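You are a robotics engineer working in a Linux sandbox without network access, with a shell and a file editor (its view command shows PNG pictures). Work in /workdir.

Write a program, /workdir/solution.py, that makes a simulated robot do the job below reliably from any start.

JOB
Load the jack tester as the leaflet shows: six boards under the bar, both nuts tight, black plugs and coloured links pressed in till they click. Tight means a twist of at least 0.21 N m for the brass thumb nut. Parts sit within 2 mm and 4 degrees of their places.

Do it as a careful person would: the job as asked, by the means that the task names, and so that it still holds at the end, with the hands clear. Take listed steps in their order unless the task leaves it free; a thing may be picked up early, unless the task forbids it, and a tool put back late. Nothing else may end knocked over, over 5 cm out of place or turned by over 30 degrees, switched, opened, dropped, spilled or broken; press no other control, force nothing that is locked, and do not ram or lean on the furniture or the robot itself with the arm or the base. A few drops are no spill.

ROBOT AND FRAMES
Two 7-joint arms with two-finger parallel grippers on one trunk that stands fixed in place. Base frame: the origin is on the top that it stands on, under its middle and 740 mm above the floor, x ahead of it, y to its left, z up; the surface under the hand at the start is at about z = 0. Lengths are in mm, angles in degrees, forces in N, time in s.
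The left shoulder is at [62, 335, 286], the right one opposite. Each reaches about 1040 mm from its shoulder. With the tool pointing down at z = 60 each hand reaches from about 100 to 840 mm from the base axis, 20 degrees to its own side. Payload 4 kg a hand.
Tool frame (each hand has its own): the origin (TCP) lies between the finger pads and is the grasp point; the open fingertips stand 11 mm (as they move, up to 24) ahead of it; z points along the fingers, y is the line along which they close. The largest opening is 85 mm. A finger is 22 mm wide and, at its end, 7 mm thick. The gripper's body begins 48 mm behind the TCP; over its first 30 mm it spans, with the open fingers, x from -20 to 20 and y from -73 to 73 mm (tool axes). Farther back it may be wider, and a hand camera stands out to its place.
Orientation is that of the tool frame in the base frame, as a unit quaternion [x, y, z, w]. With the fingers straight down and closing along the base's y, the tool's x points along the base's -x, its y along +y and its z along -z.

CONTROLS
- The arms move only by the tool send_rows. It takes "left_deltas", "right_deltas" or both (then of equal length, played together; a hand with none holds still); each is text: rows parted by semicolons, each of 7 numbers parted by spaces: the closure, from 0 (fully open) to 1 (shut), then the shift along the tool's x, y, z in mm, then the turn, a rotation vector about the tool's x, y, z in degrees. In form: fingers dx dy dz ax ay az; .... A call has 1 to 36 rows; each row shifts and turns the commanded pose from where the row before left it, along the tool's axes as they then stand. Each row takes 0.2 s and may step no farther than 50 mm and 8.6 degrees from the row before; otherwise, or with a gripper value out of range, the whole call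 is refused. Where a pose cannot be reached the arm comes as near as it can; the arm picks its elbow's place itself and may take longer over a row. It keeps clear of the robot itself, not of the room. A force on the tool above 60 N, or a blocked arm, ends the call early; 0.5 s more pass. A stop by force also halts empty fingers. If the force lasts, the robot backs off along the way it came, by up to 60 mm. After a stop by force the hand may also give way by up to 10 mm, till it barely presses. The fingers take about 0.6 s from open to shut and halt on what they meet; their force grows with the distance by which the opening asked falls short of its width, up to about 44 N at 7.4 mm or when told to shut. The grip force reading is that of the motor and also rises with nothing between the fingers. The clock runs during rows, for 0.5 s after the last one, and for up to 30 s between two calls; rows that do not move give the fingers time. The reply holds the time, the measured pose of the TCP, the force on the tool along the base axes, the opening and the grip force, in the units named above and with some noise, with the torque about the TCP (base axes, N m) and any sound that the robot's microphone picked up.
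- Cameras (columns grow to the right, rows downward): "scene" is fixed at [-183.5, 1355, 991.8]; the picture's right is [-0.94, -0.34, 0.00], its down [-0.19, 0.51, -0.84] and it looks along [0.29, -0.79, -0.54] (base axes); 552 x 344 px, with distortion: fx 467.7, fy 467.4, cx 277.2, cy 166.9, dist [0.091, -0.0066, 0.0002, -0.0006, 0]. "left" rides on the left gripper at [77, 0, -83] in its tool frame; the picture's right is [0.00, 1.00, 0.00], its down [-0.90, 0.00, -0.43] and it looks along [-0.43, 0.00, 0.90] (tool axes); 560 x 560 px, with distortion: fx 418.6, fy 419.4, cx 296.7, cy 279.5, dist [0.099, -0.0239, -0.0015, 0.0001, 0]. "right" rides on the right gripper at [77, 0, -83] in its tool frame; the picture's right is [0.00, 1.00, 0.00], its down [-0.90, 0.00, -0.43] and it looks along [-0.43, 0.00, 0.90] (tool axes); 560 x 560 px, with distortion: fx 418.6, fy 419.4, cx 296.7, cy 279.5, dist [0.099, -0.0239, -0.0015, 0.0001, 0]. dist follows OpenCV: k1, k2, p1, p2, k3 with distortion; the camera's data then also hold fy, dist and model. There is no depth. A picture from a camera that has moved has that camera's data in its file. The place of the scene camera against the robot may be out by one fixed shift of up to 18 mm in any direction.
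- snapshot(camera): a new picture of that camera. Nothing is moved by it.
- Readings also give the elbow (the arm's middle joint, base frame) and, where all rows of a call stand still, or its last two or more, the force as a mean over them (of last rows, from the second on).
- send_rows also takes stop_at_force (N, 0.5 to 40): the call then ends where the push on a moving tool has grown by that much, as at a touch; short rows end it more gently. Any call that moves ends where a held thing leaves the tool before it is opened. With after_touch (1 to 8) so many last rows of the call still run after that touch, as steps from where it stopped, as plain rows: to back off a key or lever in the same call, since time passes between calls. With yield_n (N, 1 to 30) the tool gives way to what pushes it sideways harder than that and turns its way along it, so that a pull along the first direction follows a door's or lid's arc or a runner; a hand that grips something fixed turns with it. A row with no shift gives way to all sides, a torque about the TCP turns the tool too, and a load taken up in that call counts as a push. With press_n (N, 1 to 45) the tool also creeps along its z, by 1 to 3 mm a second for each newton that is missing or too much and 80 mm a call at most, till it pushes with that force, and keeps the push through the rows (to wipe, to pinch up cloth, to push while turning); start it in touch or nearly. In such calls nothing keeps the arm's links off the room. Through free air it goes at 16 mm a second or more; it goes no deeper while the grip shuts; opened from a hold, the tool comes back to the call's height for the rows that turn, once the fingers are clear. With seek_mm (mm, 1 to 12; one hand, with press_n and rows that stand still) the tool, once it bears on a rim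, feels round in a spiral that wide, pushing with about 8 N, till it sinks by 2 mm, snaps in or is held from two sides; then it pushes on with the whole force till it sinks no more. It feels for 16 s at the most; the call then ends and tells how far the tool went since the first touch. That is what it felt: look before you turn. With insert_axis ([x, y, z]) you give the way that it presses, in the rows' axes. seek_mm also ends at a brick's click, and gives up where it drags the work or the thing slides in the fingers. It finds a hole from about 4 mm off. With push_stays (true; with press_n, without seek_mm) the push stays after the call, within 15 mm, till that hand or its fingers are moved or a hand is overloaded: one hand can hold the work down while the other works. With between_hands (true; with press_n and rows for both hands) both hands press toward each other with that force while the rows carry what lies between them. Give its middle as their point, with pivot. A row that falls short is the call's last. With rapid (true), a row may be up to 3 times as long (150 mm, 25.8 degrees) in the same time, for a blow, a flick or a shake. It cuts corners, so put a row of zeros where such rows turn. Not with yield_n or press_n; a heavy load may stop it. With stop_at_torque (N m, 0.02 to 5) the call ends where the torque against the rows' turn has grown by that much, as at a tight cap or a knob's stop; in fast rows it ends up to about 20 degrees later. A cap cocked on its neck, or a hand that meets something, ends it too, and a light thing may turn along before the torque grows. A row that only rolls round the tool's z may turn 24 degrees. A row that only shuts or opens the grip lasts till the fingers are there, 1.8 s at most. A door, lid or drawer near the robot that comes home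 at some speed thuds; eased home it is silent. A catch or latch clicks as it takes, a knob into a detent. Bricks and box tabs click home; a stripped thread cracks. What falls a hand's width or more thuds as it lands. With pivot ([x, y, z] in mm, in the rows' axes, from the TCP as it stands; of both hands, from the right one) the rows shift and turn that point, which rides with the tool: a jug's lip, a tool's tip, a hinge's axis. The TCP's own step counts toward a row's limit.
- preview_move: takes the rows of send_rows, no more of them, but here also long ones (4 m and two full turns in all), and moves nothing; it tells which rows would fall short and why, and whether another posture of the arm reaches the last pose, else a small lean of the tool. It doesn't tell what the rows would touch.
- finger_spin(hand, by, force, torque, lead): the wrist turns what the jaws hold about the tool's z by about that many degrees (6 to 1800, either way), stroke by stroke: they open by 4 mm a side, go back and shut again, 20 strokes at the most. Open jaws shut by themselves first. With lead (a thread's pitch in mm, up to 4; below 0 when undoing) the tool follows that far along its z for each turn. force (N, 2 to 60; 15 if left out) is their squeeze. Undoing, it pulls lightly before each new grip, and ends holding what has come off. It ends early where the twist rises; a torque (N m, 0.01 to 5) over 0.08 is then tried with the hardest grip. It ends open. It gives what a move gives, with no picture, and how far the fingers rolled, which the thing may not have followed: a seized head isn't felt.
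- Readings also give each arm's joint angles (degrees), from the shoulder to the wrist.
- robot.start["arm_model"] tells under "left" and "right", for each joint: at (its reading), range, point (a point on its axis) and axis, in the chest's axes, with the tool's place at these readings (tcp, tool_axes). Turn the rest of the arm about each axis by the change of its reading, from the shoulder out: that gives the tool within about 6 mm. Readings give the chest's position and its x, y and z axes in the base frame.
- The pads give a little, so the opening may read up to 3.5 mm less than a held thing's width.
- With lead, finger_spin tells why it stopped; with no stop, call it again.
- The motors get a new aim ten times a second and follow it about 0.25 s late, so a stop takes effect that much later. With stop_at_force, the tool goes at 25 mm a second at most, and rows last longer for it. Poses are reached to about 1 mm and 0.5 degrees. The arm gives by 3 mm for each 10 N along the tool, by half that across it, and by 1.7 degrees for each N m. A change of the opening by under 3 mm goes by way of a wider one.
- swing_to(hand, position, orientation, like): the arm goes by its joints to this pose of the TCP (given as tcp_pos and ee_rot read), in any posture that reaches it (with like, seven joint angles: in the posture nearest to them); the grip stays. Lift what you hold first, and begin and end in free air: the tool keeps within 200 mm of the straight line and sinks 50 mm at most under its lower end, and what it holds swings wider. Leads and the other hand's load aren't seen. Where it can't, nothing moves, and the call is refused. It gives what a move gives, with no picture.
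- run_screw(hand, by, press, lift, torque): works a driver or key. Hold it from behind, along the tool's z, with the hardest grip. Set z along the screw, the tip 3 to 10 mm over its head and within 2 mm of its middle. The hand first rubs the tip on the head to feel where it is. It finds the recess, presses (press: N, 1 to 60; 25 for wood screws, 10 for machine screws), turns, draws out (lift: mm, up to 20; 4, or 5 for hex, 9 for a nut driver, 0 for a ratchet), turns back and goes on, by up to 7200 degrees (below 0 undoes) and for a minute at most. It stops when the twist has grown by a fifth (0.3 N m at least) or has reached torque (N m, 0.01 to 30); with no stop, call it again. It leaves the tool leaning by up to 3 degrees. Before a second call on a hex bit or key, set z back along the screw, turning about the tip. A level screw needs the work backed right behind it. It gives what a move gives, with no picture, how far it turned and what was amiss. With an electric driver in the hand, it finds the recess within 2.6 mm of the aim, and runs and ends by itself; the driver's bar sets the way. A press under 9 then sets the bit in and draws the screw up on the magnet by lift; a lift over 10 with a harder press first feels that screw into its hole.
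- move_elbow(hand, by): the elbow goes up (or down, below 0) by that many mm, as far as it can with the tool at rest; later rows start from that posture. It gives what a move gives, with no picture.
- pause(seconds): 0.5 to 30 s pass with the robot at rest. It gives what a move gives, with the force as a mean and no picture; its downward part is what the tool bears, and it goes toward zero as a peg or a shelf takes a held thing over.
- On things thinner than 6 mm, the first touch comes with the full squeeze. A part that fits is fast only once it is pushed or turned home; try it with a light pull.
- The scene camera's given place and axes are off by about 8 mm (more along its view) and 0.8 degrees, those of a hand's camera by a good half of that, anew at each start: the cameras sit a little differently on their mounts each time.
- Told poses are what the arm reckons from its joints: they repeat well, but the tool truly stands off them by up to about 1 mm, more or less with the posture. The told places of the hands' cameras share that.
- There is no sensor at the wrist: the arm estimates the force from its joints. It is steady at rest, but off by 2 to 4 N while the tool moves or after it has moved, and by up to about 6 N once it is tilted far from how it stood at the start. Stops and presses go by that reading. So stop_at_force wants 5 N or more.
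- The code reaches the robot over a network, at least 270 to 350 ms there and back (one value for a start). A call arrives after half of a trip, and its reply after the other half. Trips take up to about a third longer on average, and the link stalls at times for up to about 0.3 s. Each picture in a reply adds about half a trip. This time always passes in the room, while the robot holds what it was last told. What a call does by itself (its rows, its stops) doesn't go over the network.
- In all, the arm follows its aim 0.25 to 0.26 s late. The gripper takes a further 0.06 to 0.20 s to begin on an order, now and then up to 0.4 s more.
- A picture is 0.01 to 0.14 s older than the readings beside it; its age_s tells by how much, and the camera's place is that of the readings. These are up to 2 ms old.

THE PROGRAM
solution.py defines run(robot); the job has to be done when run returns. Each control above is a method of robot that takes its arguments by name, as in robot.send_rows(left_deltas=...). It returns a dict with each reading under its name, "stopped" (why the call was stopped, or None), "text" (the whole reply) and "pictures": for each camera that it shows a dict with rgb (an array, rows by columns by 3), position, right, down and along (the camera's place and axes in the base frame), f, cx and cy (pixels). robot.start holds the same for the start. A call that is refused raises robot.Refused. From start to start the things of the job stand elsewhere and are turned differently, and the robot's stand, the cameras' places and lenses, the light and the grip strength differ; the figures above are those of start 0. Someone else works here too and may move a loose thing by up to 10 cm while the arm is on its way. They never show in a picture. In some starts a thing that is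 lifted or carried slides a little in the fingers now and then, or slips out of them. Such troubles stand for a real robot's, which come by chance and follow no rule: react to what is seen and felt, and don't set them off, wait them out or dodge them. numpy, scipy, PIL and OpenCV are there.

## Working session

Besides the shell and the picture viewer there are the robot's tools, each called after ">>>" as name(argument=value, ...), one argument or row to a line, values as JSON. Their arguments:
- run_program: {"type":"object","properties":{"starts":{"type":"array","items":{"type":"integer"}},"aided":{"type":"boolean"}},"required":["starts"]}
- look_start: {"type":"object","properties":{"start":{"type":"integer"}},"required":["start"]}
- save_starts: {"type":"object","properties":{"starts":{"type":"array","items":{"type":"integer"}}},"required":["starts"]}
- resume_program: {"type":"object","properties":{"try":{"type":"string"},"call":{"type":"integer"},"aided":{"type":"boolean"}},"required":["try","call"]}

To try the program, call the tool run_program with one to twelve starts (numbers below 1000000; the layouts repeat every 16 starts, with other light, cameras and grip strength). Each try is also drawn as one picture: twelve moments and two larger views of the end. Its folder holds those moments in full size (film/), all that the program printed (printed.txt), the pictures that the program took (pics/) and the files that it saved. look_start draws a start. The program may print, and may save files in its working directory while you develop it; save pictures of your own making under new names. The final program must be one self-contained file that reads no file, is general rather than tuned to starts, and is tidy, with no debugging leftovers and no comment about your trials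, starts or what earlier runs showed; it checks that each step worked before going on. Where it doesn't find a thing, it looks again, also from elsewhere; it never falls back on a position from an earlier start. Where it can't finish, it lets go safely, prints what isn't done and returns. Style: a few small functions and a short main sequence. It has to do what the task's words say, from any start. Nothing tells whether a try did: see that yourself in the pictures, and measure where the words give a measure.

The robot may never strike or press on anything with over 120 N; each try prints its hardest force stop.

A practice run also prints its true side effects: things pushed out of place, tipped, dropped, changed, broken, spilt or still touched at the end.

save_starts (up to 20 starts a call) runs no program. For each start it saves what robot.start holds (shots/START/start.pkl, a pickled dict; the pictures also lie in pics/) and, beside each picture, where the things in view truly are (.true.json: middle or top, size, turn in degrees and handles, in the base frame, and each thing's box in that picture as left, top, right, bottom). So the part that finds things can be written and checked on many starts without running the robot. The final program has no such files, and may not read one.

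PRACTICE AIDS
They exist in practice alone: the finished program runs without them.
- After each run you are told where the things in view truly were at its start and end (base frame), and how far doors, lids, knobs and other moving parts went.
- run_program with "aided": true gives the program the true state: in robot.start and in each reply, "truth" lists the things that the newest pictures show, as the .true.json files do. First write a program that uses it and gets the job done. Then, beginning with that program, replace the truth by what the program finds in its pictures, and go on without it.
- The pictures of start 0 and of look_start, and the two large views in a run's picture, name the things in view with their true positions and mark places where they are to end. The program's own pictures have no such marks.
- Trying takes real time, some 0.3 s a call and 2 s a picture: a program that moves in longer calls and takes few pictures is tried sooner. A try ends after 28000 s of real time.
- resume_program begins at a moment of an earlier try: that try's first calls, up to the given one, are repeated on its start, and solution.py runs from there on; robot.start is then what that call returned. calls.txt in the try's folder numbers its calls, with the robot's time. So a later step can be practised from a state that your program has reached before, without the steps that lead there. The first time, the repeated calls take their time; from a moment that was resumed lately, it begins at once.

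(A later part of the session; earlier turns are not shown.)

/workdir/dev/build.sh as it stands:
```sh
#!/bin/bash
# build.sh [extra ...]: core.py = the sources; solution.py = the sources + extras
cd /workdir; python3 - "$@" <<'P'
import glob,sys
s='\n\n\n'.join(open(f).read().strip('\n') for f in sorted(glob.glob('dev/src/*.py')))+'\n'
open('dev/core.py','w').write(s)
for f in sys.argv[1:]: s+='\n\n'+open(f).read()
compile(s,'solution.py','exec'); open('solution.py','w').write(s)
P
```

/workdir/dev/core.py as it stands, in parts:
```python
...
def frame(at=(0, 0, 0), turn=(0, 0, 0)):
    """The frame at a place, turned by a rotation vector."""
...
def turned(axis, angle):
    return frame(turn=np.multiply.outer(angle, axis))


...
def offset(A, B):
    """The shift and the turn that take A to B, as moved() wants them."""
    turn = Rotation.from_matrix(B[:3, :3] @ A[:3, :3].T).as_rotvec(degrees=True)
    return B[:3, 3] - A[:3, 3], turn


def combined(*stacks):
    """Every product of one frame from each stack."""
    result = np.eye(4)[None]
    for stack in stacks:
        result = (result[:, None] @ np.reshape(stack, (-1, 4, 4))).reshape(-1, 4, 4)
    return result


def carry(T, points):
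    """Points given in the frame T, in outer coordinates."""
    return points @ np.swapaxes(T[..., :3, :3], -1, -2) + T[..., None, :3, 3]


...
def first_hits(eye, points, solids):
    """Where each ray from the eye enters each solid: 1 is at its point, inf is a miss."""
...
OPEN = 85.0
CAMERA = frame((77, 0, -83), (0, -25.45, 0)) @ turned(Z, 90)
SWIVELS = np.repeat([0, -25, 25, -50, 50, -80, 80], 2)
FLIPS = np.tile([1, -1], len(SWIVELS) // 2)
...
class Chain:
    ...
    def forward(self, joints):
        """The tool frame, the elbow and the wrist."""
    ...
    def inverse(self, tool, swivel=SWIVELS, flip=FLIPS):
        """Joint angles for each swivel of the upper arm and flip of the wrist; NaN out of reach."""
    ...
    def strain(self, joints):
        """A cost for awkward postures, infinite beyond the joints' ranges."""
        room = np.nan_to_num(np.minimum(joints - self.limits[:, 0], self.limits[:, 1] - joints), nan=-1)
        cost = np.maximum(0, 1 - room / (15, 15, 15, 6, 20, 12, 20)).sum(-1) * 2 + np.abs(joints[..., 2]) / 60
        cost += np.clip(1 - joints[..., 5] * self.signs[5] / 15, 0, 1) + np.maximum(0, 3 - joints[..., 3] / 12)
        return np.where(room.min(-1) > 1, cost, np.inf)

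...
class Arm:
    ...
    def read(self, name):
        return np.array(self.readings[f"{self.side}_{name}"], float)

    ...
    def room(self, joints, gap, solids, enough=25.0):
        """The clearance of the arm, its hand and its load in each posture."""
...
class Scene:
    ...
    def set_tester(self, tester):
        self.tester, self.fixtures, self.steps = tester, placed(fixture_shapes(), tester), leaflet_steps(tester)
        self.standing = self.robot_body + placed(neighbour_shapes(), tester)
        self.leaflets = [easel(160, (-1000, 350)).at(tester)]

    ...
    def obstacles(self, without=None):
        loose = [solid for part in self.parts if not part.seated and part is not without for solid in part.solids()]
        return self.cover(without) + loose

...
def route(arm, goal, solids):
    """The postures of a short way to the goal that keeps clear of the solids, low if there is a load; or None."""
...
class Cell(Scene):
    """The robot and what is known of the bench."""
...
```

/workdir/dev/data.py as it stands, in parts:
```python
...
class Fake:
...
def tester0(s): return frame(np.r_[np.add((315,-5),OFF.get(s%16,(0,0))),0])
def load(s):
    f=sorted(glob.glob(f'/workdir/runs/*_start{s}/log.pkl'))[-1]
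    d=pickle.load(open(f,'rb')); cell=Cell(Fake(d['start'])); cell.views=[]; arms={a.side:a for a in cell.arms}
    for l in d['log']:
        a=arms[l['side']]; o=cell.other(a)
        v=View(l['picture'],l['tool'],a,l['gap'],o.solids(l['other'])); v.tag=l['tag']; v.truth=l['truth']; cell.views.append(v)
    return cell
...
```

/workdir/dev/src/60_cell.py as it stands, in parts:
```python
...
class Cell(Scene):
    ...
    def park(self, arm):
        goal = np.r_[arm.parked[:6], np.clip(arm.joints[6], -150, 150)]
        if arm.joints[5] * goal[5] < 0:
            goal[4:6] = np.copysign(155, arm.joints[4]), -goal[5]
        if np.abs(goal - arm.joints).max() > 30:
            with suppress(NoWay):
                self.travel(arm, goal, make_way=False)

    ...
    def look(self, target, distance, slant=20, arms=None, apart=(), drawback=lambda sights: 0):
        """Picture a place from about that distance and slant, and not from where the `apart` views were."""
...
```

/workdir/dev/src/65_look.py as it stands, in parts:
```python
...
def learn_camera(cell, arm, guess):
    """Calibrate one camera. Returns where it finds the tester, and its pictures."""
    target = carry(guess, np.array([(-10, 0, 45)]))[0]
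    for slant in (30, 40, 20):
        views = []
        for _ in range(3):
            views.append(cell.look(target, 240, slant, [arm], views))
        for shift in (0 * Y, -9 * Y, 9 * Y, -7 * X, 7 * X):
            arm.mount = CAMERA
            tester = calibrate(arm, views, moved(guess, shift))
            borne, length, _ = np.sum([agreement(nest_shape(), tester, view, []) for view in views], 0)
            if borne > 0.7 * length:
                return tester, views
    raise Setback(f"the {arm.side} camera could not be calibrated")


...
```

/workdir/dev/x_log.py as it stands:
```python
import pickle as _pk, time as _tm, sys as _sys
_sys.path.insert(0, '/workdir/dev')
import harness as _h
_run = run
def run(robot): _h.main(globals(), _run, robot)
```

```bash
cd /workdir/dev; ./build.sh; cat data.py | head -60; ls ../shots; cat ../runs/043_start269/pics/023_right.json; cat ../runs/043_start269/pics/020_right.json; ls ../runs/044_start269/pics; cat ../runs/044_start269/calls.txt; sed -n 235,300p src/50_parts.py
```

```text
import pickle,glob,time,sys
from core import *
import core
np.set_printoptions(precision=2,suppress=True,linewidth=200)
OFF={2:(0,100),15:(0,100),4:(0,-100),8:(0,-100),9:(0,-100),11:(0,300),13:(0,400),14:(0,500),12:(-50,-150)}
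class Fake:
    Refused=RuntimeError
    def __init__(s,start): s.start=start
def tester0(s): return frame(np.r_[np.add((315,-5),OFF.get(s%16,(0,0))),0])
def load(s):
    f=sorted(glob.glob(f'/workdir/runs/*_start{s}/log.pkl'))[-1]
    d=pickle.load(open(f,'rb')); cell=Cell(Fake(d['start'])); cell.views=[]; arms={a.side:a for a in cell.arms}
    for l in d['log']:
        a=arms[l['side']]; o=cell.other(a)
        v=View(l['picture'],l['tool'],a,l['gap'],o.solids(l['other'])); v.tag=l['tag']; v.truth=l['truth']; cell.views.append(v)
    return cell
STARTS=[0,2,3,7,9,10,11,12,13,14,15]
def draw(view,items,k=2,crop=None,text=None,out=None):
    """items: (solids,pose,bgr)"""
    im=cv2.resize(view.rgb[:,:,::-1],None,fx=k,fy=k,interpolation=cv2.INTER_CUBIC)
    for solids,pose,col in items:
        p,n,c=outline(solids,carry(inv(pose),view.eye[None])[0],2.5/view.scale(pose[:3,3])*2/k*1.5)
        for u in (view.project(carry(pose,p))+.5)*k-.5:
            if abs(u).max()<1e4: cv2.circle(im,(int(u[0]*16),int(u[1]*16)),8,col,-1,cv2.LINE_AA,4)
    if crop is not None:
        c,r=crop; u=(view.project(np.array([c],float))[0]+.5)*k; r=int(r*view.scale(np.array(c))*k)
        im=cv2.getRectSubPix(im,(2*r,2*r),tuple(map(float,u.round()+.5)))
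    if out: im=cv2.resize(im,(out,out),interpolation=cv2.INTER_AREA)
    if text: cv2.putText(im,text,(3,12),0,0.42,(0,255,255),1,cv2.LINE_AA)
    return im
def show(ims,cols,name='a'):
    h=max(i.shape[0] for i in ims); w=max(i.shape[1] for i in ims)
    ims=[cv2.copyMakeBorder(i,0,h-i.shape[0],0,w-i.shape[1],0) for i in ims]
    while len(ims)%cols: ims.append(ims[0]*0)
    cv2.imwrite(f'/workdir/view/{name}.jpg',np.vstack([np.hstack(ims[i:i+cols]) for i in range(0,len(ims),cols)]),[1,93])
def vec(T): return np.concatenate(offset(np.eye(4),T))

def loadcal(s):
    cell=load(s); T=cell.tester=tester0(s)
    try: CAL=pickle.load(open('/workdir/dev/cal2.pkl','rb'))
    except FileNotFoundError: CAL={}
    for a in cell.arms:
        if (s,a.side) not in CAL:
            c=T@inv(calibrate(a,[v for v in cell.views if v.tag=='cal' and v.arm is a],T)); CAL[s,a.side]=a.mount,c,a.gains
            pickle.dump(CAL,open('/workdir/dev/cal2.pkl','wb'))
        a.mount,a.correction,a.gains=CAL[s,a.side]
    cell.fixtures=placed(fixture_shapes(),T); cell.standing+=placed(neighbour_shapes(),T)
    return cell
NAMES={'jack board':'board','clamp bar':'bar','brass thumb nut':'nut','black test plug':'plug','red link plug':'red link','yellow link plug':'yellow link','blue link plug':'blue link'}
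def truths(views):
    seen=[]
    for v in views:
        for t in v.truth or []:
            if t['name'] in NAMES and not any(norm(np.subtract(t['centre'],s['centre']))<5 for s in seen): seen.append(t)
    return seen
def centre(p): return carry(p.pose,np.array([[0,0,9.5 if p.kind.name=='board' else 0]]))[0]
def match(p,T):
    c=[t for t in T if NAMES[t['name']]==p.kind.name]
    if not c: return None,99
    t=min(c,key=lambda t:norm(centre(p)-t['centre'])); return t,norm(centre(p)-t['centre'])
0
1
10
11
12
13
14
15
2
3
4
5
6
7
8
9
{"position": [463.2, 302.6, 200.3], "right": [0.5589, -0.3203, -0.7649], "down": [-0.4954, -0.8687, 0.0017], "along": [-0.6651, 0.3779, -0.6441], "f": 418.6, "cx": 296.7, "cy": 279.5, "fy": 419.4, "dist": [0.099, -0.0239, -0.0015, 0.0001, 0], "model": "radial", "age_s": 0.036}{"position": [304.3, 273.8, 253.2], "right": [0.7059, 0.6147, 0.3518], "down": [0.7083, -0.6092, -0.3566], "along": [-0.0049, 0.5009, -0.8655], "f": 418.6, "cx": 296.7, "cy": 279.5, "fy": 419.4, "dist": [0.099, -0.0239, -0.0015, 0.0001, 0], "model": "radial", "age_s": 0.028}000_left.json
000_left.png
000_right.json
000_right.png
000_scene.json
000_scene.png
002_right.json
002_right.png
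008_left.json
008_left.png
010_left.json
010_left.png
014_left.json
014_left.png
021_right.json
021_right.png
024_right.json
024_right.png
026_right.json
026_right.png
1 2.8 s swing_to
2 3.1 s snapshot
3 7.6 s swing_to
4 11.5 s swing_to
5 14.1 s swing_to
6 14.3 s snapshot
7 17.8 s swing_to
8 18.1 s snapshot
9 20.9 s swing_to
10 23.8 s swing_to
11 24.0 s snapshot
12 26.8 s swing_to
13 30.7 s swing_to
14 34.8 s swing_to
15 36.9 s swing_to
16 37.2 s snapshot
17 41.1 s swing_to
18 41.4 s snapshot
19 45.8 s swing_to
20 46.1 s snapshot

class Scene:
    """What is known of the bench, and how it is found in pictures."""

    def __init__(self, robot_body):
        self.robot_body = self.standing = robot_body
        self.fixtures = []
        self.leaflets = [easel(420, (-1500, 1500)), box((690, 900), (-1500, 1500), (0, 1500))]
        self.tester = None
        self.parts, self.steps = [], []

    def set_tester(self, tester):
        self.tester, self.fixtures, self.steps = tester, placed(fixture_shapes(), tester), leaflet_steps(tester)
        self.standing = self.robot_body + placed(neighbour_shapes(), tester)
        self.leaflets = [easel(160, (-1000, 350)).at(tester)]

    def loose(self, kind=None):
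        return [part for part in self.parts if not part.seated and kind in (part.kind, None)]

    def seats_under(self, part, within):
        """The empty seats that a part is lined up with: sideways, in height and in angle."""
        return [seat for seats in self.steps for seat in seats
                if seat.kind is part.kind and not seat.part and (seat.misfit(part.pose) < within).all()]

    def supports(self, without=None):
        seated = [solid for part in self.parts if part.seated and part is not without for solid in part.solids()]
        return [BENCH] + self.fixtures + seated

    def cover(self, without=None):
        return self.supports(without) + self.standing + self.leaflets

    def obstacles(self, without=None):
        loose = [solid for part in self.parts if not part.seated and part is not without for solid in part.solids()]
        return self.cover(without) + loose

    def is_over(self, fixture, point):
        return fixture.distance(carry(inv(self.tester), point[None])[0] * (1, 1, 0) + Z) < 0

    def way_out(self, part):
        """The way to the nearest hole for a plug that stands jammed in the tray beside the holes, else zero."""
        ways = TRAY_HOLES - carry(inv(self.tester) @ part.pose, np.array([(0, 0, -20)]))
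        x, y, z = ways[norm(ways, axis=1).argmin()]
        jammed = part.kind is PLUG and part.pose[2, 2] > 0.97 and abs(x) > 2.5 and abs(y) < 4 and abs(z) < 5
        return jammed * np.sign(x) * self.tester[:3, 0]

    def fit_leaflets(self, views):
        sheet = box((0, 297), (-210, 210), (-0.5, 0), "paper").at(turned(Y, -62))
        points, normals = rim(sheet, np.array([-300, 0, 500]), 30)
        self.leaflets = []
        for y, spare in ((0, easel(170, (-300, 320))), (-650, easel(205, (-950, -385)))):
            poses = self.tester @ frame(lattice((150, 270), (y - 160, y + 160), (0, 0), 7))
            scores = sum((view.likeness(view.sample(view.project(points - side * 7 * normals, poses)), COLOURS.index("paper"))
                          * side).sum(1) for view in views for side in (1, -1))
            pose = fit([sheet], poses[scores.argmax()], views, self.standing, (30, 30, 0.01, 0.01, 0.01, 5), reach=8)
            self.leaflets.append(easel(0, (-212, 212)).at(pose) if scores.max() > 5 else spare.at(self.tester))

    def feet(self, view, points):
        """Where the lines of sight through these points meet a surface on which a part could lie."""
        if not len(points):
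            return points
        feet = view.eye + (points - view.eye) * np.minimum(first_hits(view.eye, points, self.supports()).min(1), 9)[:, None]
        x, y, _ = carry(inv(self.tester), feet).T
        return feet[view.shows(feet, self.standing + self.leaflets) & (x > -345) & (x < 425) & (y > -690) & (y < 615)]

    def blots(self, view):
        """A grid of points round those places of the orange nest that something unknown hides in this picture."""
```

```bash
cd /workdir/dev; cat > t_look.py <<'E'
from data import *
import json, types
start=pickle.load(open('/workdir/shots/13/start.pkl','rb'))
def camframe(j):
    T=np.eye(4); T[:3,:3]=np.array([j['right'],j['down'],j['along']]).T; T[:3,3]=j['position']; return T
cell=Cell(Fake(start)); cell.set_tester(tester0(13))
L,R=cell.arms
js=[json.load(open(f'/workdir/runs/043_start269/pics/{n}_right.json')) for n in ('020','023')]
tool=camframe(js[1])@inv(CAMERA)
J=R.chain.inverse(tool,SWIVELS[:6],FLIPS[:6]); st=R.chain.strain(J); print(J,st)
L.readings['left_joint angles']=L.parked
apart=[types.SimpleNamespace(eye=np.array(j['position'])) for j in js]
target=carry(cell.tester,np.array([(-10,0,45.)]))[0]
solids=cell.obstacles()
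for j in J[np.isfinite(st)]:
    R.readings['right_joint angles']=j
    print('room here',j,R.room(j[None],OPEN,solids), R.room(j[None],OPEN,L.solids(L.joints),100))
    sights, cost = cell.sights(target, 30, apart)
    aims, cost = combined(sights, turned(Z, np.arange(0, 360, 45))), np.repeat(cost, 8)
    options=[]
    for arm, stretch in product([R], (1, 1.3, 1.7)):
        tools = frame(target) @ aims @ frame(-240 * stretch * Z) @ inv(arm.mount)
        joints = arm.chain.inverse(tools, SWIVELS[:6], FLIPS[:6])
        total = arm.chain.strain(joints) + np.nan_to_num(norm(joints - arm.joints, axis=-1)) / 100
        for n, k in enumerate(total.argmin(1)):
            options.append((total[n, k] + cost[n] + 5 * (stretch - 1), arm, joints[n, k], tools[n]))
    shown=0
    for i, (total, arm, joints, tool) in enumerate(sorted(options, key=lambda option: option[0])):
        if not np.isfinite(total): print('finite', i); break
        eye = (tool @ arm.mount)[:3, 3]
        s = first_hits(eye, target[None], cell.standing + cell.fixtures).min() > 0.97
        r = arm.room(joints[None], OPEN, solids)[0]
        if s and r > 22 and tool[2, 3] >= 85 and shown < 12:
            shown += 1
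            print(i, round(total, 1), joints.round(), 'other', arm.room(joints[None], OPEN, L.solids(L.joints), 60).round(), 'route', route(arm, joints, solids + L.solids(L.joints)) is not None)
E
python3 t_look.py
```

```text
[[  44.1    58.59    0.     69.56  -67.6    57.87   46.36]
 [  44.1    58.59    0.     69.56  112.4   -57.87 -133.64]
 [  32.42   61.59  -25.     68.9   -44.74   46.11   36.51]
 [  32.42   61.59  -25.     68.9   135.26  -46.11 -143.49]
 [  56.12   60.15   25.     70.25  -85.5    71.52   49.9 ]
 [  56.12   60.15   25.     70.25   94.5   -71.52 -130.1 ]] [0.   1.   0.42 1.42 0.42 1.42]
room here [ 44.1   58.59   0.    69.56 -67.6   57.87  46.36] [25.] [100.]
0 1.2 [82. 61.  0. 34. 18. 73. 24.] other [-2.] route False
4 2.0 [76. 56.  0. 44.  7. 64. 30.] other [54.] route True
14 3.5 [70. 53.  0. 49. -5. 61. 70.] other [60.] route True
20 3.6 [79. 68.  0. 16. 14. 85. -1.] other [24.] route True
21 3.7 [69. 60.  0. 33. -6. 72. 22.] other [60.] route True
24 3.8 [75. 54.  0. 47.  8. 60. -1.] other [60.] route True
25 3.8 [79. 44.  0. 75. 24. 33. -2.] other [29.] route True
29 3.9 [ 73.  59.   0.  35.   4.  71. -14.] other [60.] route True
33 4.1 [ 69.  48.   0.  61.  -9.  51. 105.] other [50.] route True
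34 4.1 [69. 53.  0. 50. -6. 58. 40.] other [60.] route True
35 4.1 [78. 57.  0. 29.  7. 78. 30.] other [32.] route True
36 4.2 [ 66.  55.   0.  44. -10.  63.  11.] other [60.] route True
finite 588
room here [  44.1    58.59    0.     69.56  112.4   -57.87 -133.64] [25.] [100.]
5 2.5 [82. 61.  0. 34. 18. 73. 24.] other [-2.] route False
11 3.5 [76. 56.  0. 44.  7. 64. 30.] other [54.] route True
36 4.6 [79. 44.  0. 75. 24. 33. -2.] other [29.] route True
42 4.7 [79. 68.  0. 16. 14. 85. -1.] other [24.] route True
46 4.8 [  80.   54.   25.   50.  151.  -64. -100.] other [60.] route True
47 4.9 [  75.   60.   25.   34.  151.  -75. -150.] other [60.] route True
49 4.9 [75. 54.  0. 47.  8. 60. -1.] other [60.] route True
51 5.0 [ 73.  59.   0.  35.   4.  71. -14.] other [60.] route True
54 5.3 [ 81.  51.   0.  58.  22.  52. -29.] other [6.] route True
57 5.3 [ 57.  42. -25.  92.  60.  17.   3.] other [41.] route True
62 5.5 [ 79.  64.   0.  26.  16.  79. -34.] other [28.] route True
63 5.5 [  79.   54.   25.   51.  150.  -61. -129.] other [60.] route True
finite 588
room here [ 32.42  61.59 -25.    68.9  -44.74  46.11  36.51] [25.] [100.]
0 1.1 [82. 61.  0. 34. 18. 73. 24.] other [-2.] route False
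4 1.9 [76. 56.  0. 44.  7. 64. 30.] other [54.] route True
16 3.4 [70. 53.  0. 49. -5. 61. 70.] other [60.] route True
19 3.6 [79. 68.  0. 16. 14. 85. -1.] other [24.] route True
21 3.6 [69. 60.  0. 33. -6. 72. 22.] other [60.] route True
23 3.7 [79. 44.  0. 75. 24. 33. -2.] other [29.] route True
24 3.7 [75. 54.  0. 47.  8. 60. -1.] other [60.] route True
28 3.8 [ 73.  59.   0.  35.   4.  71. -14.] other [60.] route True
33 4.1 [69. 53.  0. 50. -6. 58. 40.] other [60.] route True
34 4.1 [78. 57.  0. 29.  7. 78. 30.] other [32.] route True
35 4.1 [ 66.  55.   0.  44. -10.  63.  11.] other [60.] route True
36 4.1 [ 69.  48.   0.  61.  -9.  51. 105.] other [50.] route True
finite 588
room here [  32.42   61.59  -25.     68.9   135.26  -46.11 -143.49] [25.] [100.]
5 2.6 [82. 61.  0. 34. 18. 73. 24.] other [-2.] route False
12 3.6 [76. 56.  0. 44.  7. 64. 30.] other [54.] route True
37 4.8 [79. 44.  0. 75. 24. 33. -2.] other [29.] route True
42 4.9 [79. 68.  0. 16. 14. 85. -1.] other [24.] route True
47 5.0 [  80.   54.   25.   50.  151.  -64. -100.] other [60.] route True
48 5.0 [  75.   60.   25.   34.  151.  -75. -150.] other [60.] route True
50 5.1 [75. 54.  0. 47.  8. 60. -1.] other [60.] route True
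52 5.2 [ 73.  59.   0.  35.   4.  71. -14.] other [60.] route True
57 5.4 [ 81.  51.   0.  58.  22.  52. -29.] other [6.] route True
58 5.4 [ 57.  42. -25.  92.  60.  17.   3.] other [41.] route True
63 5.6 [ 79.  64.   0.  26.  16.  79. -34.] other [28.] route True
64 5.6 [  79.   54.   25.   51.  150.  -61. -129.] other [60.] route True
finite 588
room here [ 56.12  60.15  25.    70.25 -85.5   71.52  49.9 ] [25.] [100.]
0 1.3 [82. 61.  0. 34. 18. 73. 24.] other [-2.] route False
4 2.2 [76. 56.  0. 44.  7. 64. 30.] other [54.] route True
14 3.6 [70. 53.  0. 49. -5. 61. 70.] other [60.] route True
19 3.8 [79. 68.  0. 16. 14. 85. -1.] other [24.] route True
21 3.8 [69. 60.  0. 33. -6. 72. 22.] other [60.] route True
24 4.0 [75. 54.  0. 47.  8. 60. -1.] other [60.] route True
26 4.0 [79. 44.  0. 75. 24. 33. -2.] other [29.] route True
28 4.1 [ 73.  59.   0.  35.   4.  71. -14.] other [60.] route True
33 4.2 [ 69.  48.   0.  61.  -9.  51. 105.] other [50.] route True
34 4.3 [78. 57.  0. 29.  7. 78. 30.] other [32.] route True
36 4.3 [69. 53.  0. 50. -6. 58. 40.] other [60.] route True
37 4.4 [ 66.  55.   0.  44. -10.  63.  11.] other [60.] route True
finite 588
room here [  56.12   60.15   25.     70.25   94.5   -71.52 -130.1 ] [25.] [100.]
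5 2.5 [82. 61.  0. 34. 18. 73. 24.] other [-2.] route False
11 3.5 [76. 56.  0. 44.  7. 64. 30.] other [54.] route True
35 4.6 [79. 44.  0. 75. 24. 33. -2.] other [29.] route True
42 4.7 [79. 68.  0. 16. 14. 85. -1.] other [24.] route True
46 4.9 [  80.   54.   25.   50.  151.  -64. -100.] other [60.] route True
47 4.9 [75. 54.  0. 47.  8. 60. -1.] other [60.] route True
48 4.9 [  75.   60.   25.   34.  151.  -75. -150.] other [60.] route True
51 5.0 [ 73.  59.   0.  35.   4.  71. -14.] other [60.] route True
53 5.2 [ 81.  51.   0.  58.  22.  52. -29.] other [6.] route True
57 5.4 [ 57.  42. -25.  92.  60.  17.   3.] other [41.] route True
60 5.5 [ 79.  64.   0.  26.  16.  79. -34.] other [28.] route True
62 5.5 [  79.   54.   25.   51.  150.  -61. -129.] other [60.] route True
finite 588
```

```bash
cd /workdir; ls runs/043_start269/film runs/044_start269/film; python3 - <<'E'
import cv2,glob,numpy as np
a=sorted(glob.glob('/workdir/runs/043_start269/film/*'));b=sorted(glob.glob('/workdir/runs/044_start269/film/*'))
A=[cv2.imread(f) for f in a if f.endswith('png') or f.endswith('jpg')];B=[cv2.imread(f) for f in b if f.endswith('png') or f.endswith('jpg')]
print([i.shape for i in A])
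r=lambda L:np.hstack([cv2.resize(i,(500,312)) for i in L])
cv2.imwrite('/workdir/view/a.jpg',np.vstack([r([A[4],A[5],A[8]]),r([B[6],B[9],B[11]])]))
E
for r in 043 044; do for f in runs/${r}_start269/pics/0[0-2][1-9]*.json runs/${r}_start269/pics/0[12]0*.json; do echo $f $(python3 -c "import json;j=json.load(open('$f'));print(j['position'],j['right'])"); done; done
```

```text
runs/043_start269/film:
00_0s.png
01_8s.png
02_8s.png
03_14s.png
04_21s.png
05_28s.png
06_28s.png
07_34s.png
08_41s.png
09_48s.png
10_48s.png
11_52s.png

runs/044_start269/film:
00_0s.png
01_8s.png
02_8s.png
03_14s.png
04_21s.png
05_27s.png
06_27s.png
07_35s.png
08_41s.png
09_46s.png
10_46s.png
11_46s.png
[(400, 640, 3), (400, 640, 3), (400, 640, 3), (400, 640, 3), (400, 640, 3), (400, 640, 3), (400, 640, 3), (400, 640, 3), (400, 640, 3), (400, 640, 3), (400, 640, 3), (400, 640, 3)]
runs/043_start269/pics/002_right.json [217.4, 293.8, 487.8] [0.47, 0.8149, 0.3393]
runs/043_start269/pics/008_left.json [313.1, 519.7, 252.3] [0.7059, 0.613, -0.3549]
runs/043_start269/pics/014_left.json [192.2, 399.7, 252.5] [-0.6129, 0.7067, -0.3533]
runs/043_start269/pics/023_right.json [463.2, 302.6, 200.3] [0.5589, -0.3203, -0.7649]
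runs/043_start269/pics/010_left.json [416.2, 339.6, 251.8] [0.7522, -0.4295, -0.4998]
runs/043_start269/pics/020_right.json [304.3, 273.8, 253.2] [0.7059, 0.6147, 0.3518]
runs/044_start269/pics/002_right.json [216.9, 293.5, 487.7] [0.4631, 0.8177, 0.3421]
runs/044_start269/pics/008_left.json [311.8, 520.2, 252.4] [0.7041, 0.6154, -0.3542]
runs/044_start269/pics/014_left.json [192.6, 400.2, 251.5] [-0.6142, 0.7057, -0.3534]
runs/044_start269/pics/021_right.json [243.8, 290.8, 253.5] [0.4333, 0.7494, 0.5007]
runs/044_start269/pics/024_right.json [407.5, 334.2, 254.1] [0.8837, 0.3079, -0.3525]
runs/044_start269/pics/026_right.json [232.3, 435.4, 271.7] [0.9277, 0.2837, 0.2429]
runs/044_start269/pics/010_left.json [415.9, 340.4, 252.5] [0.7528, -0.4307, -0.4978]
```

View /workdir/view/a.jpg

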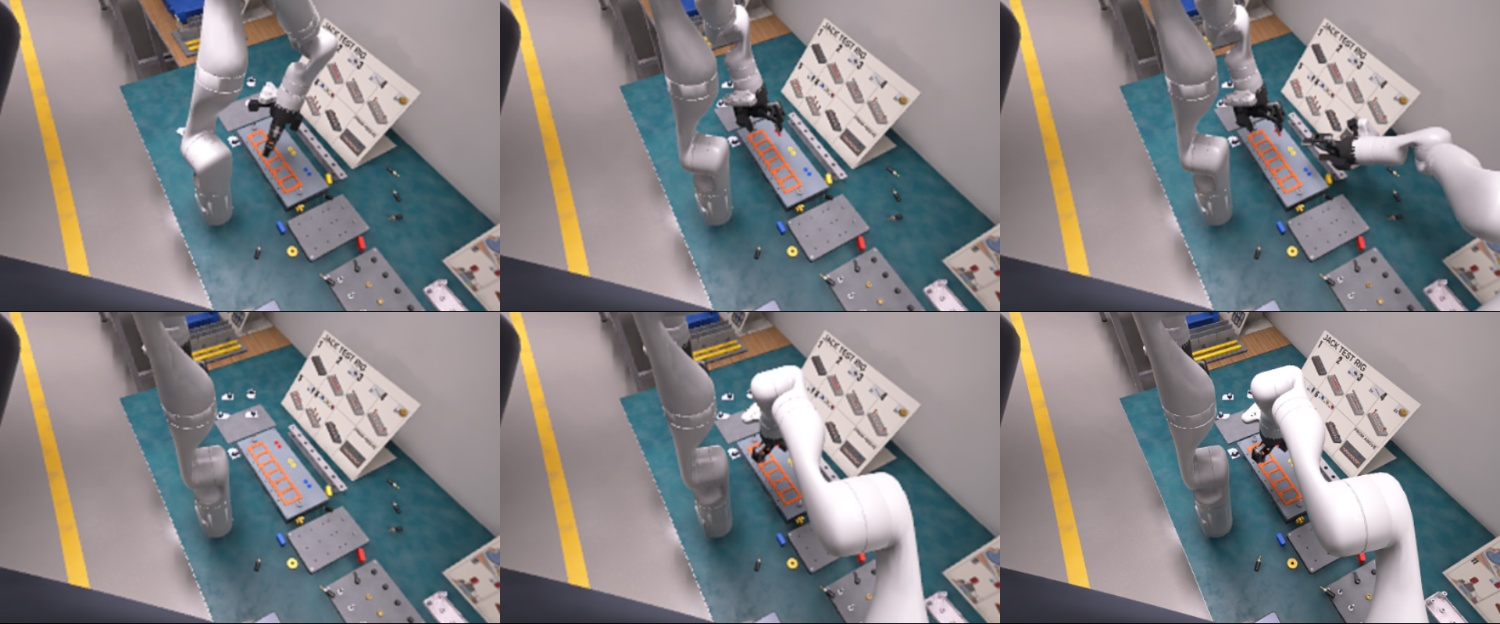

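```bash
cd /workdir/dev; cat > t_look2.py <<'E'
from data import *
import json, types
start=pickle.load(open('/workdir/shots/13/start.pkl','rb'))
def camframe(j):
    T=np.eye(4); T[:3,:3]=np.array([j['right'],j['down'],j['along']]).T; T[:3,3]=j['position']; return T
cell=Cell(Fake(start)); cell.set_tester(tester0(13))
L,R=cell.arms
for r in ('043','044'):
    tool=camframe(json.load(open(f'/workdir/runs/{r}_start269/pics/014_left.json')))@inv(CAMERA)
    J=L.chain.inverse(tool,SWIVELS[:6],FLIPS[:6]); print(J[0],L.parked,np.abs(J[0]-L.parked)[:6].max(), tool[:3,3], L.chain.forward(L.parked)[0][:3,3])
E
python3 t_look2.py; grep -n "park" src/*.py
```

```text
[ -51.94    5.59    0.    135.45  -26.27   49.4  -149.35] [-80.  -3.   0. 112.   0.  71.   0.] 28.061068306530956 [267.05 423.93 171.09] [108.98 601.   294.28]
[ -51.97    5.83    0.    135.47  -26.37   49.18 -149.26] [-80.  -3.   0. 112.   0.  71.   0.] 28.0264116650784 [267.39 424.5  170.06] [108.98 601.   294.28]
src/30_arm.py:174:        self.parked = np.array([np.sign(y) * 80, -3, 0, 112, 0, 71, 0]) * self.chain.signs
src/60_cell.py:18:        stops += lifted + [back, tucked, np.where(np.isin(np.arange(7), (1, 3)), arm.parked, lifted[1])]
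src/60_cell.py:86:            self.park(other)
src/60_cell.py:94:    def park(self, arm):
src/60_cell.py:95:        goal = np.r_[arm.parked[:6], np.clip(arm.joints[6], -150, 150)]
src/80_handle.py:192:            cell.park(cell.other(arm))
src/90_job.py:48:    cell.park(cell.other(grip.arm))
src/90_job.py:122:            cell.park(arm)
```

```bash
cd /workdir/dev; python3 - <<'E'
import re
def sub(f,a,b):
    s=open(f).read(); assert s.count(a)==1,(f,a); open(f,'w').write(s.replace(a,b))
sub('src/60_cell.py','''        if np.abs(goal - arm.joints).max() > 30:
''','''        if np.abs(goal - arm.joints).max() > 30 or norm(offset(arm.tool, arm.chain.forward(goal)[0])[0]) > 40:
''')
sub('src/65_look.py','''        views = []
        for _ in range(3):
            views.append(cell.look(target, 240, slant, [arm], views))
        for shift in (0 * Y, -9 * Y, 9 * Y, -7 * X, 7 * X):
''','''        views = []
        try:
            for _ in range(3):
                views.append(cell.look(target, 240, slant, [arm], views))
        except Setback:
            cell.park(arm)
            continue
        for shift in (0 * Y, -9 * Y, 9 * Y, -7 * X, 7 * X):
''')
E
./build.sh; cat harness.py | head -120; awk '{printf "%s ", $1":"$2":"substr($4,1,7)} NR%14==0{print ""}' ../runs/043_start270/calls.txt | sed 's/send_ro/r/g; s/swing_t/w/g; s/snapsho/S/g; s/finger_/F/g' | sed -n 22,60p
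```

```text
"""dev only: trace, state snapshots (states/N_name.pkl), resume"""
import pickle,time,builtins,os,io,sys,glob,traceback
import numpy as np, cv2
class P(pickle.Pickler):
    def persistent_id(s,o):
        n=type(o).__name__
        if n=='Kind': return ('kind',o.name)
        if n=='Hold': return ('hold',)+next((k.name,i) for k in s.G['KINDS'] for i,h in enumerate(s.G['holds_of'](k)) if h is o)
        if n=='Logged': return ('robot',)
        if isinstance(o,type) and s.G.get(o.__name__) is o and o.__name__!='Rotation': return ('class',o.__name__)
        if isinstance(o,np.ndarray) and o.ndim==3 and o.dtype==np.uint8: return ('rgb',s.files[id(o)])
class U(pickle.Unpickler):
    def persistent_load(s,p):
        K={k.name:k for k in s.G['KINDS']}
        if p[0]=='kind': return K[p[1]]
        if p[0]=='hold': return s.G['holds_of'](K[p[1]])[p[2]]
        if p[0]=='robot': return s.robot
        if p[0]=='class': return s.G[p[1]]
        return p[1]
FILES={}
def lazy(G):
    V=G['View']
    def get(v):
        r=v.__dict__['rgb']
        if isinstance(r,str):
            v.file=f=r; r=v.__dict__['rgb']=cv2.GaussianBlur(np.load(f),(0,0),0.6); FILES[id(r)]=f
        return r
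    V.rgb=property(get,lambda v,x:v.__dict__.__setitem__('rgb',x))
def load(f,G,robot=None):
    lazy(G); u=U(open(f,'rb')); u.G=G; u.robot=robot; return u.load()
class Logged:
    def __init__(s,robot):
        s._r=robot; s.start=robot.start; s.Refused=robot.Refused; s._f=open('trace.txt','w'); s._n=0; s._t=time.time(); s._p=open('calls.pkl','wb'); s.last=None; s.truth=None
        if 'arm_model' not in s.start: s.start=dict(s.start,arm_model=pickle.load(open('/workdir/shots/0/start.pkl','rb'))['arm_model'])
        pickle.dump({k:v for k,v in s.start.items() if k!='pictures'},s._p)
    def note(s,*a): print('      #',*a,file=s._f,flush=True)
    def __getattr__(s,name):
        if name.startswith('__'): raise AttributeError(name)
        def f(**k):
            if os.path.exists('/workdir/STOP') or time.time()-s._t>LIMIT: raise KeyboardInterrupt
            s._n+=1; t=time.time()
            try: r=getattr(s._r,name)(**k)
            except s.Refused as e:
                s._n-=1; print(name,'REFUSED',e,file=s._f,flush=True); pickle.dump((name,k,str(e)),s._p); raise
            side=k.get('hand') or k.get('camera') or ('left' if 'left_deltas' in k else 'right')
            o={a:b for a,b in k.items() if a not in('hand','camera','left_deltas','right_deltas','like','position','orientation')}
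            line=f"{s._n} [{t-s._t:.0f}+{time.time()-t:.1f}] {name[:5]} {side[0]}"
            if name=='send_rows': line+=f" n={k[side+'_deltas'].count(';')+1}"
            if 'time' in r:
                ex=[l for l in r['text'].split('\n') if not l.startswith(('time','left_','right_','chest','truth')) and 'joints allow' not in l]
                line+=f" {o or ''} t={r['time']} p={r[side+'_tcp_pos']} F={r[side+'_force']} gap={r[side+'_finger_gap']}/{r[side+'_grasp_force']} q={[round(v) for v in r[side+'_joint angles']]} {' | '.join(ex)}"
            print(line.replace(', ',','),file=s._f,flush=True)
            if name=='snapshot':
                s.last=os.path.abspath(f'raw/{s._n}.npy'); np.save(s.last,r['pictures'][side]['rgb']); s.truth=r.get('truth')
            pickle.dump((name,k,{a:b for a,b in r.items() if a!='pictures'}),s._p); s._p.flush()
            return r
        return f
LIMIT=float(open('/workdir/dev/limit').read())
def main(G,run,robot):
    cv2.setNumThreads(1)
    r=Logged(robot); os.makedirs('raw',exist_ok=True); os.makedirs('states',exist_ok=True)
    def pr(*a):
        r.note('PRINT',*a)
        if not G.get('QUIET',True) or str(a[0]).startswith(('Not','The')): builtins.print(*a)
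    G['print']=pr; G['note']=r.note; np.set_printoptions(precision=1,suppress=True,linewidth=200)
    init=G['View'].__init__
    def vinit(v,*a): init(v,*a); FILES[id(v.rgb)]=r.last; v.truth=r.truth; v.n=r._n
    G['View'].__init__=vinit
    vec=lambda T:np.concatenate(G['offset'](np.eye(4),T)); off=lambda A,B:np.concatenate(G['offset'](A,B))
    def save(name,*o):
        p=P(open(f'states/{r._n}_{name}.pkl','wb')); p.G=G; p.files=FILES; p.dump(o)
    def desc(cell,p): return f"{p.kind.name}{(p.pose-cell.tester)[:3,3].round().astype(int).tolist()}t{G['angle_between'](p.pose[:3,2],G['Z']):.0f}s{p.score:.2f}".replace(' ','')
    def wrap(owner,name,before=None,after=None,keep=True):
        d=G if owner is None else None
        f=G.get(name) if d else getattr(G[owner],name,None)
        if f is None: return
        def g(*a,**k):
            if keep: save(name,*a)
            b=before(*a) if before else None
            if isinstance(b,str): r.note(name,b)
            res=f(*a,**k)
            if after: r.note(name,'->',after(res,b,*a))
            return res
        if d: G[name]=g
        else: setattr(G[owner],name,g)
    exec(open('/workdir/dev/hooks.py').read(),dict(G,G=G,wrap=wrap,desc=desc,vec=vec,off=off,r=r))
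    c=time.process_time()
    try: run(r)
    except KeyboardInterrupt: builtins.print('CUT OFF by the harness')
    except Exception: r.note(traceback.format_exc()); raise
    builtins.print('real %.0f s, cpu %.0f s'%(time.time()-r._t,time.process_time()-c))
295:661.6:r 296:663.0:r 297:664.5:r 298:667.7:r 299:668.9:r 300:671.5:r 301:673.2:r 302:674.8:r 303:678.1:w 304:681.4:w 305:681.7:S 306:684.1:w 307:688.7:w 308:692.7:w 
309:693.0:S 310:697.6:w 311:701.4:w 312:703.5:w 313:705.1:r 314:706.6:r 315:708.8:r 316:710.4:r 317:711.9:r 318:713.1:r 319:714.5:r 320:761.8:F 321:763.2:r 322:764.6:r 
323:811.4:F 324:812.8:r 325:814.3:r 326:815.7:r 327:817.1:r 328:818.5:r 329:874.3:F 330:875.7:r 331:877.1:r 332:878.5:r 333:879.9:r 334:881.3:r 335:923.4:F 336:924.6:r 
337:926.6:r 338:928.0:r 339:928.4:S 340:928.8:S 341:932.5:w 342:932.8:S 343:936.3:w 344:936.6:S 345:939.2:r 346:943.1:w 347:946.8:w 348:949.5:w 349:952.0:w 350:954.7:w 
351:957.4:w 352:959.2:r 353:962.2:r 354:963.4:r 355:966.0:r 356:967.6:r 357:974.2:w 358:975.8:r 359:979.3:r 360:980.7:r 361:982.7:r 362:984.3:r 363:985.7:r 364:986.0:S 
365:989.2:w 366:989.5:S 367:991.8:r 368:994.6:w 369:997.4:w 370:1001.0:w 371:1003.7:w 372:1007.8:w 373:1011.8:w 374:1013.6:r 375:1015.0:r 376:1016.5:r 377:1017.9:r 378:1019.3:r 
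379:1022.5:r 380:1023.9:r 381:1026.6:r 382:1028.2:r 383:1029.6:r 384:1031.6:r 385:1033.4:r 386:1035.5:w 387:1035.8:S 388:1037.6:r 389:1041.6:w 390:1041.9:S 391:1044.7:r 392:1048.5:w 
393:1050.4:r 394:1053.6:r 395:1054.8:r 396:1057.4:r 397:1059.0:r 398:1063.1:w 399:1063.4:S 400:1071.2:w 401:1078.8:w 402:1079.1:S 403:1083.0:w 404:1086.6:w 405:1088.2:r 406:1090.4:r 
407:1092.1:r 408:1093.4:r 409:1094.6:r 410:1096.0:r 411:1145.6:F 412:1147.0:r 413:1148.4:r 414:1149.9:r 415:1206.5:F 416:1208.0:r 417:1255.7:F 418:1257.1:r 419:1258.5:r 420:1259.9:r 
421:1261.3:r 422:1262.8:r 423:1335.4:F 424:1336.8:r 425:1338.8:r 426:1340.5:r 427:1340.8:S 428:1341.3:S 429:1345.0:w 430:1345.3:S 431:1348.4:w 432:1348.8:S 433:1351.3:w 434:1351.7:S 
435:1355.5:w 436:1355.8:S 437:1358.8:w 438:1359.1:S 439:1361.8:r 440:1364.2:r 441:1366.1:r 442:1369.1:r 443:1370.5:r 444:1376.3:r 445:1382.2:r 446:1388.0:r 447:1393.8:r 448:1399.9:r 
449:1405.7:r 450:1411.5:r 451:1417.3:r 452:1423.1:r 453:1427.0:r 454:1429.5:r 455:1431.2:r 456:1434.0:w 457:1436.6:w 458:1436.9:S 459:1439.4:w 460:1442.8:w 461:1445.4:w 462:1448.1:w 
463:1451.5:w 464:1453.5:w 465:1453.8:S 466:1455.8:r 467:1457.3:r 468:1458.8:r 469:1460.2:r 470:1461.6:r 471:1463.9:r 472:1467.1:r 473:1468.9:r 474:1470.9:r 475:1472.5:r 476:1472.8:S 
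477:1473.3:S 478:1477.9:w 479:1481.5:w 480:1484.6:w 481:1488.2:w 482:1491.1:w 483:1492.9:r 484:1496.1:w 485:1496.4:S 486:1500.0:w 487:1500.4:S 488:1502.6:r 489:1506.2:w 490:1508.0:r 
491:1509.5:r 492:1510.9:r 493:1512.3:r 494:1513.7:r 495:1517.0:r 496:1518.2:r 497:1520.8:r 498:1522.4:r 499:1528.6:w 500:1534.4:w 501:1536.2:r 502:1536.5:S 503:1538.6:r 504:1541.6:r 
505:1544.8:r 506:1546.4:r 507:1548.4:r 508:1550.1:r 509:1550.4:S 510:1550.8:S 511:1553.9:w 512:1556.6:w 513:1558.6:r 514:1558.9:S 515:1562.3:w 516:1562.6:S 517:1565.0:r 518:1567.9:w 
519:1570.8:w 520:1572.6:r 521:1574.0:r 522:1575.4:r 523:1576.8:r 524:1578.2:r 525:1581.5:r 526:1582.7:r 527:1585.3:r 528:1587.0:r 529:1588.6:r 530:1592.8:w 531:1597.0:w 532:1598.6:r 
533:1598.9:S 534:1603.7:w 535:1608.1:w 536:1611.3:w 537:1611.6:S 538:1613.7:r 539:1616.1:r 540:1619.3:r 541:1621.1:r 542:1623.2:r 543:1624.8:r 544:1625.1:S 545:1625.6:S 546:1629.0:w 
547:1629.3:S 548:1634.5:w 549:1634.8:S 550:1637.5:r 551:1640.6:w 552:1642.6:r 553:1644.0:r 554:1645.4:r 555:1646.9:r 556:1648.3:r 557:1651.3:r 558:1652.8:r 559:1655.5:r 560:1657.2:r 
561:1660.7:w 562:1667.8:w 563:1670.3:w 564:1670.6:S 565:1673.6:w 566:1673.9:S 567:1675.9:r 568:1677.3:r 569:1678.7:r 570:1680.2:r 571:1681.6:r 572:1685.0:r 573:1688.2:r 574:1689.9:r 
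575:1691.9:r 576:1694.0:r 577:1694.3:S 578:1694.8:S 579:1696.8:r 580:1699.2:w 581:1699.6:S 582:1702.7:w 583:1703.0:S 584:1704.9:r 585:1708.5:w 586:1710.3:r 587:1711.7:r 588:1713.1:r 
589:1714.5:r 590:1715.9:r 591:1719.0:r 592:1720.3:r 593:1723.1:r 594:1724.7:r 595:1727.1:r 596:1730.3:r 597:1731.8:r 598:1733.8:r 599:1735.4:r 600:1737.8:w 601:1738.1:S 602:1742.0:w 
603:1742.4:S 604:1745.0:r 605:1747.3:r 606:1753.3:w 607:1755.1:r 608:1756.5:r 609:1757.9:r 610:1759.5:r 611:1760.9:r 612:1764.1:r 613:1765.5:r 614:1768.1:r 615:1769.7:r 616:1772.5:r 
617:1775.3:r 618:1777.6:r 619:1779.8:r 620:1783.2:w 621:1783.5:S 622:1785.9:r 623:1786.3:S 624:1788.5:r 625:1789.9:r 626:1791.3:r 627:1794.4:r 628:1797.6:r 629:1799.4:r 630:1801.4:r 
631:1802.8:r 632:1803.1:S 633:1803.6:S 634:1805.7:r 635:1810.4:w 636:1814.4:w 637:1818.5:w 638:1818.8:S 639:1821.7:w 640:1822.0:S 641:1825.2:r 642:1828.5:w 643:1830.3:r 644:1831.8:r 
645:1835.0:r 646:1836.7:r 647:1839.3:r 648:1841.0:r 649:1844.2:w 650:1845.9:r 651:1849.3:r 652:1850.6:r 653:1852.6:r 654:1854.0:r 655:1855.7:r 656:1856.1:S 657:1859.0:w 658:1859.3:S 
659:1862.0:r 660:1865.3:w 661:1867.1:r 662:1870.4:r 663:1871.8:r 664:1874.4:r 665:1876.0:r 666:1877.7:r 667:1888.4:w 668:1890.2:r 669:1890.6:S 670:1892.8:w 671:1897.8:w 672:1902.7:w 
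673:1904.7:w 674:1905.0:S 675:1907.1:r 676:1908.5:r 677:1909.9:r 678:1911.3:r 679:1912.7:r 680:1915.7:r 681:1918.9:r 682:1921.0:r 683:1923.1:r 684:1924.7:r 685:1925.0:S 686:1925.5:S 
687:1928.6:w 688:1931.5:w 689:1934.3:w 690:1937.1:w 691:1939.5:w 692:1939.8:S 693:1942.8:w 694:1943.2:S 695:1946.0:w 696:1946.3:S 697:1949.4:w 698:1949.7:S 699:1954.4:w 700:1954.8:S 
701:1958.5:r 702:1964.2:w 703:1966.0:r 704:1967.4:r 705:1968.8:r 706:1970.2:r 707:1971.6:r 708:1974.9:r 709:1976.8:r 710:1979.4:r 711:1981.0:r 712:1983.1:r 713:1983.4:S 714:1987.5:w 
715:1991.3:w 716:1993.1:r 717:1993.4:S 718:1995.6:r 719:1995.9:S 720:2002.5:w 721:2002.8:S 722:2004.9:r 723:2007.8:r 724:2011.0:r 725:2012.8:r 726:2014.8:r 727:2016.3:r 728:2016.6:S 
729:2017.1:S 730:2021.8:w 731:2026.2:w 732:2031.5:w 733:2031.8:S 734:2035.5:w 735:2038.6:w 736:2042.7:w 737:2043.0:S 738:2045.2:r 739:2048.7:w 740:2055.1:w 741:2057.2:r 742:2059.0:r 
743:2060.4:r 744:2061.8:r 745:2063.3:r 746:2064.7:r 747:2067.9:r 748:2069.3:r 749:2072.0:r 750:2073.6:r 751:2075.3:r 752:2078.0:w 753:2080.5:w 754:2082.3:w 755:2082.6:S 756:2084.8:r 
757:2086.2:r 758:2087.6:r 759:2089.0:r 760:2090.4:r 761:2092.9:r 762:2096.2:r 763:2097.8:r 764:2099.8:r 765:2101.3:r 766:2101.6:S 767:2102.1:S 768:2104.0:r 769:2109.1:w 770:2109.4:S 
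771:2112.2:w 772:2114.8:w 773:2115.1:S 774:2117.1:r 775:2120.4:w 776:2122.2:r 777:2123.7:r 778:2125.1:r 779:2126.5:r 780:2127.9:r 781:2131.0:r 782:2132.2:r 783:2134.8:r 784:2136.4:r 
785:2140.3:w 786:2142.3:r 787:2142.6:S 788:2147.3:w 789:2151.6:w 790:2156.1:w 791:2156.4:S 792:2158.5:r 793:2159.9:r 794:2161.3:r 795:2163.9:r 796:2167.1:r 797:2168.9:r 798:2171.0:r 
799:2172.6:r 800:2172.9:S 801:2173.4:S 802:2178.3:w 803:2182.2:w 804:2186.0:w 805:2188.2:w 806:2188.6:S 807:2191.7:w 808:2192.0:S 809:2195.2:w 810:2198.3:w 811:2198.6:S 812:2201.9:w 
813:2204.5:w 
```

View /workdir/runs/043_start270/film.png

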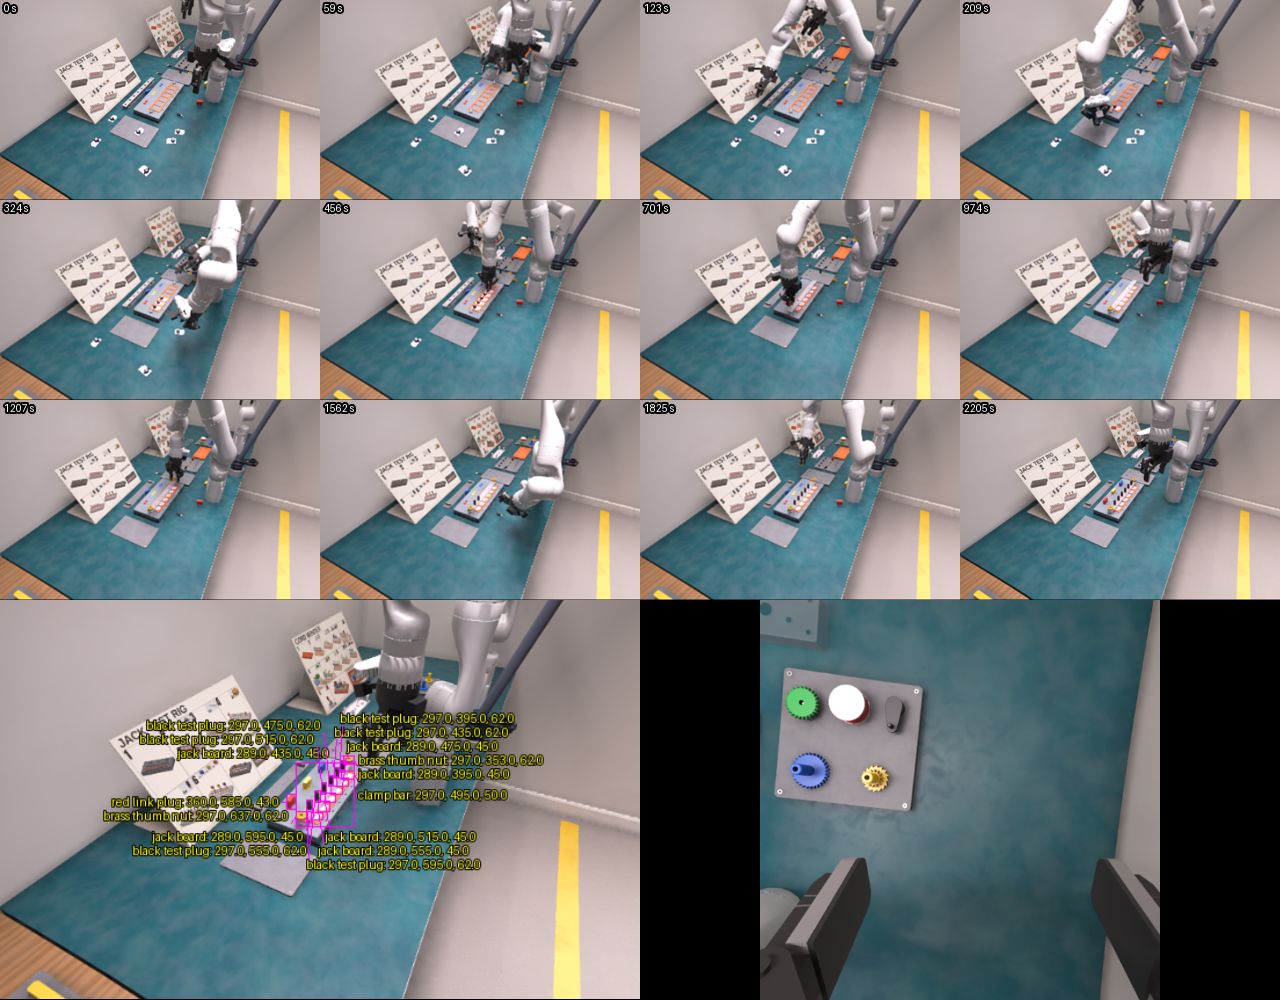

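```bash
cd /workdir/dev; cat limit; ls /workdir/STOP 2>/dev/null; ./build.sh dev/x_log.py
```

```text
5000
```

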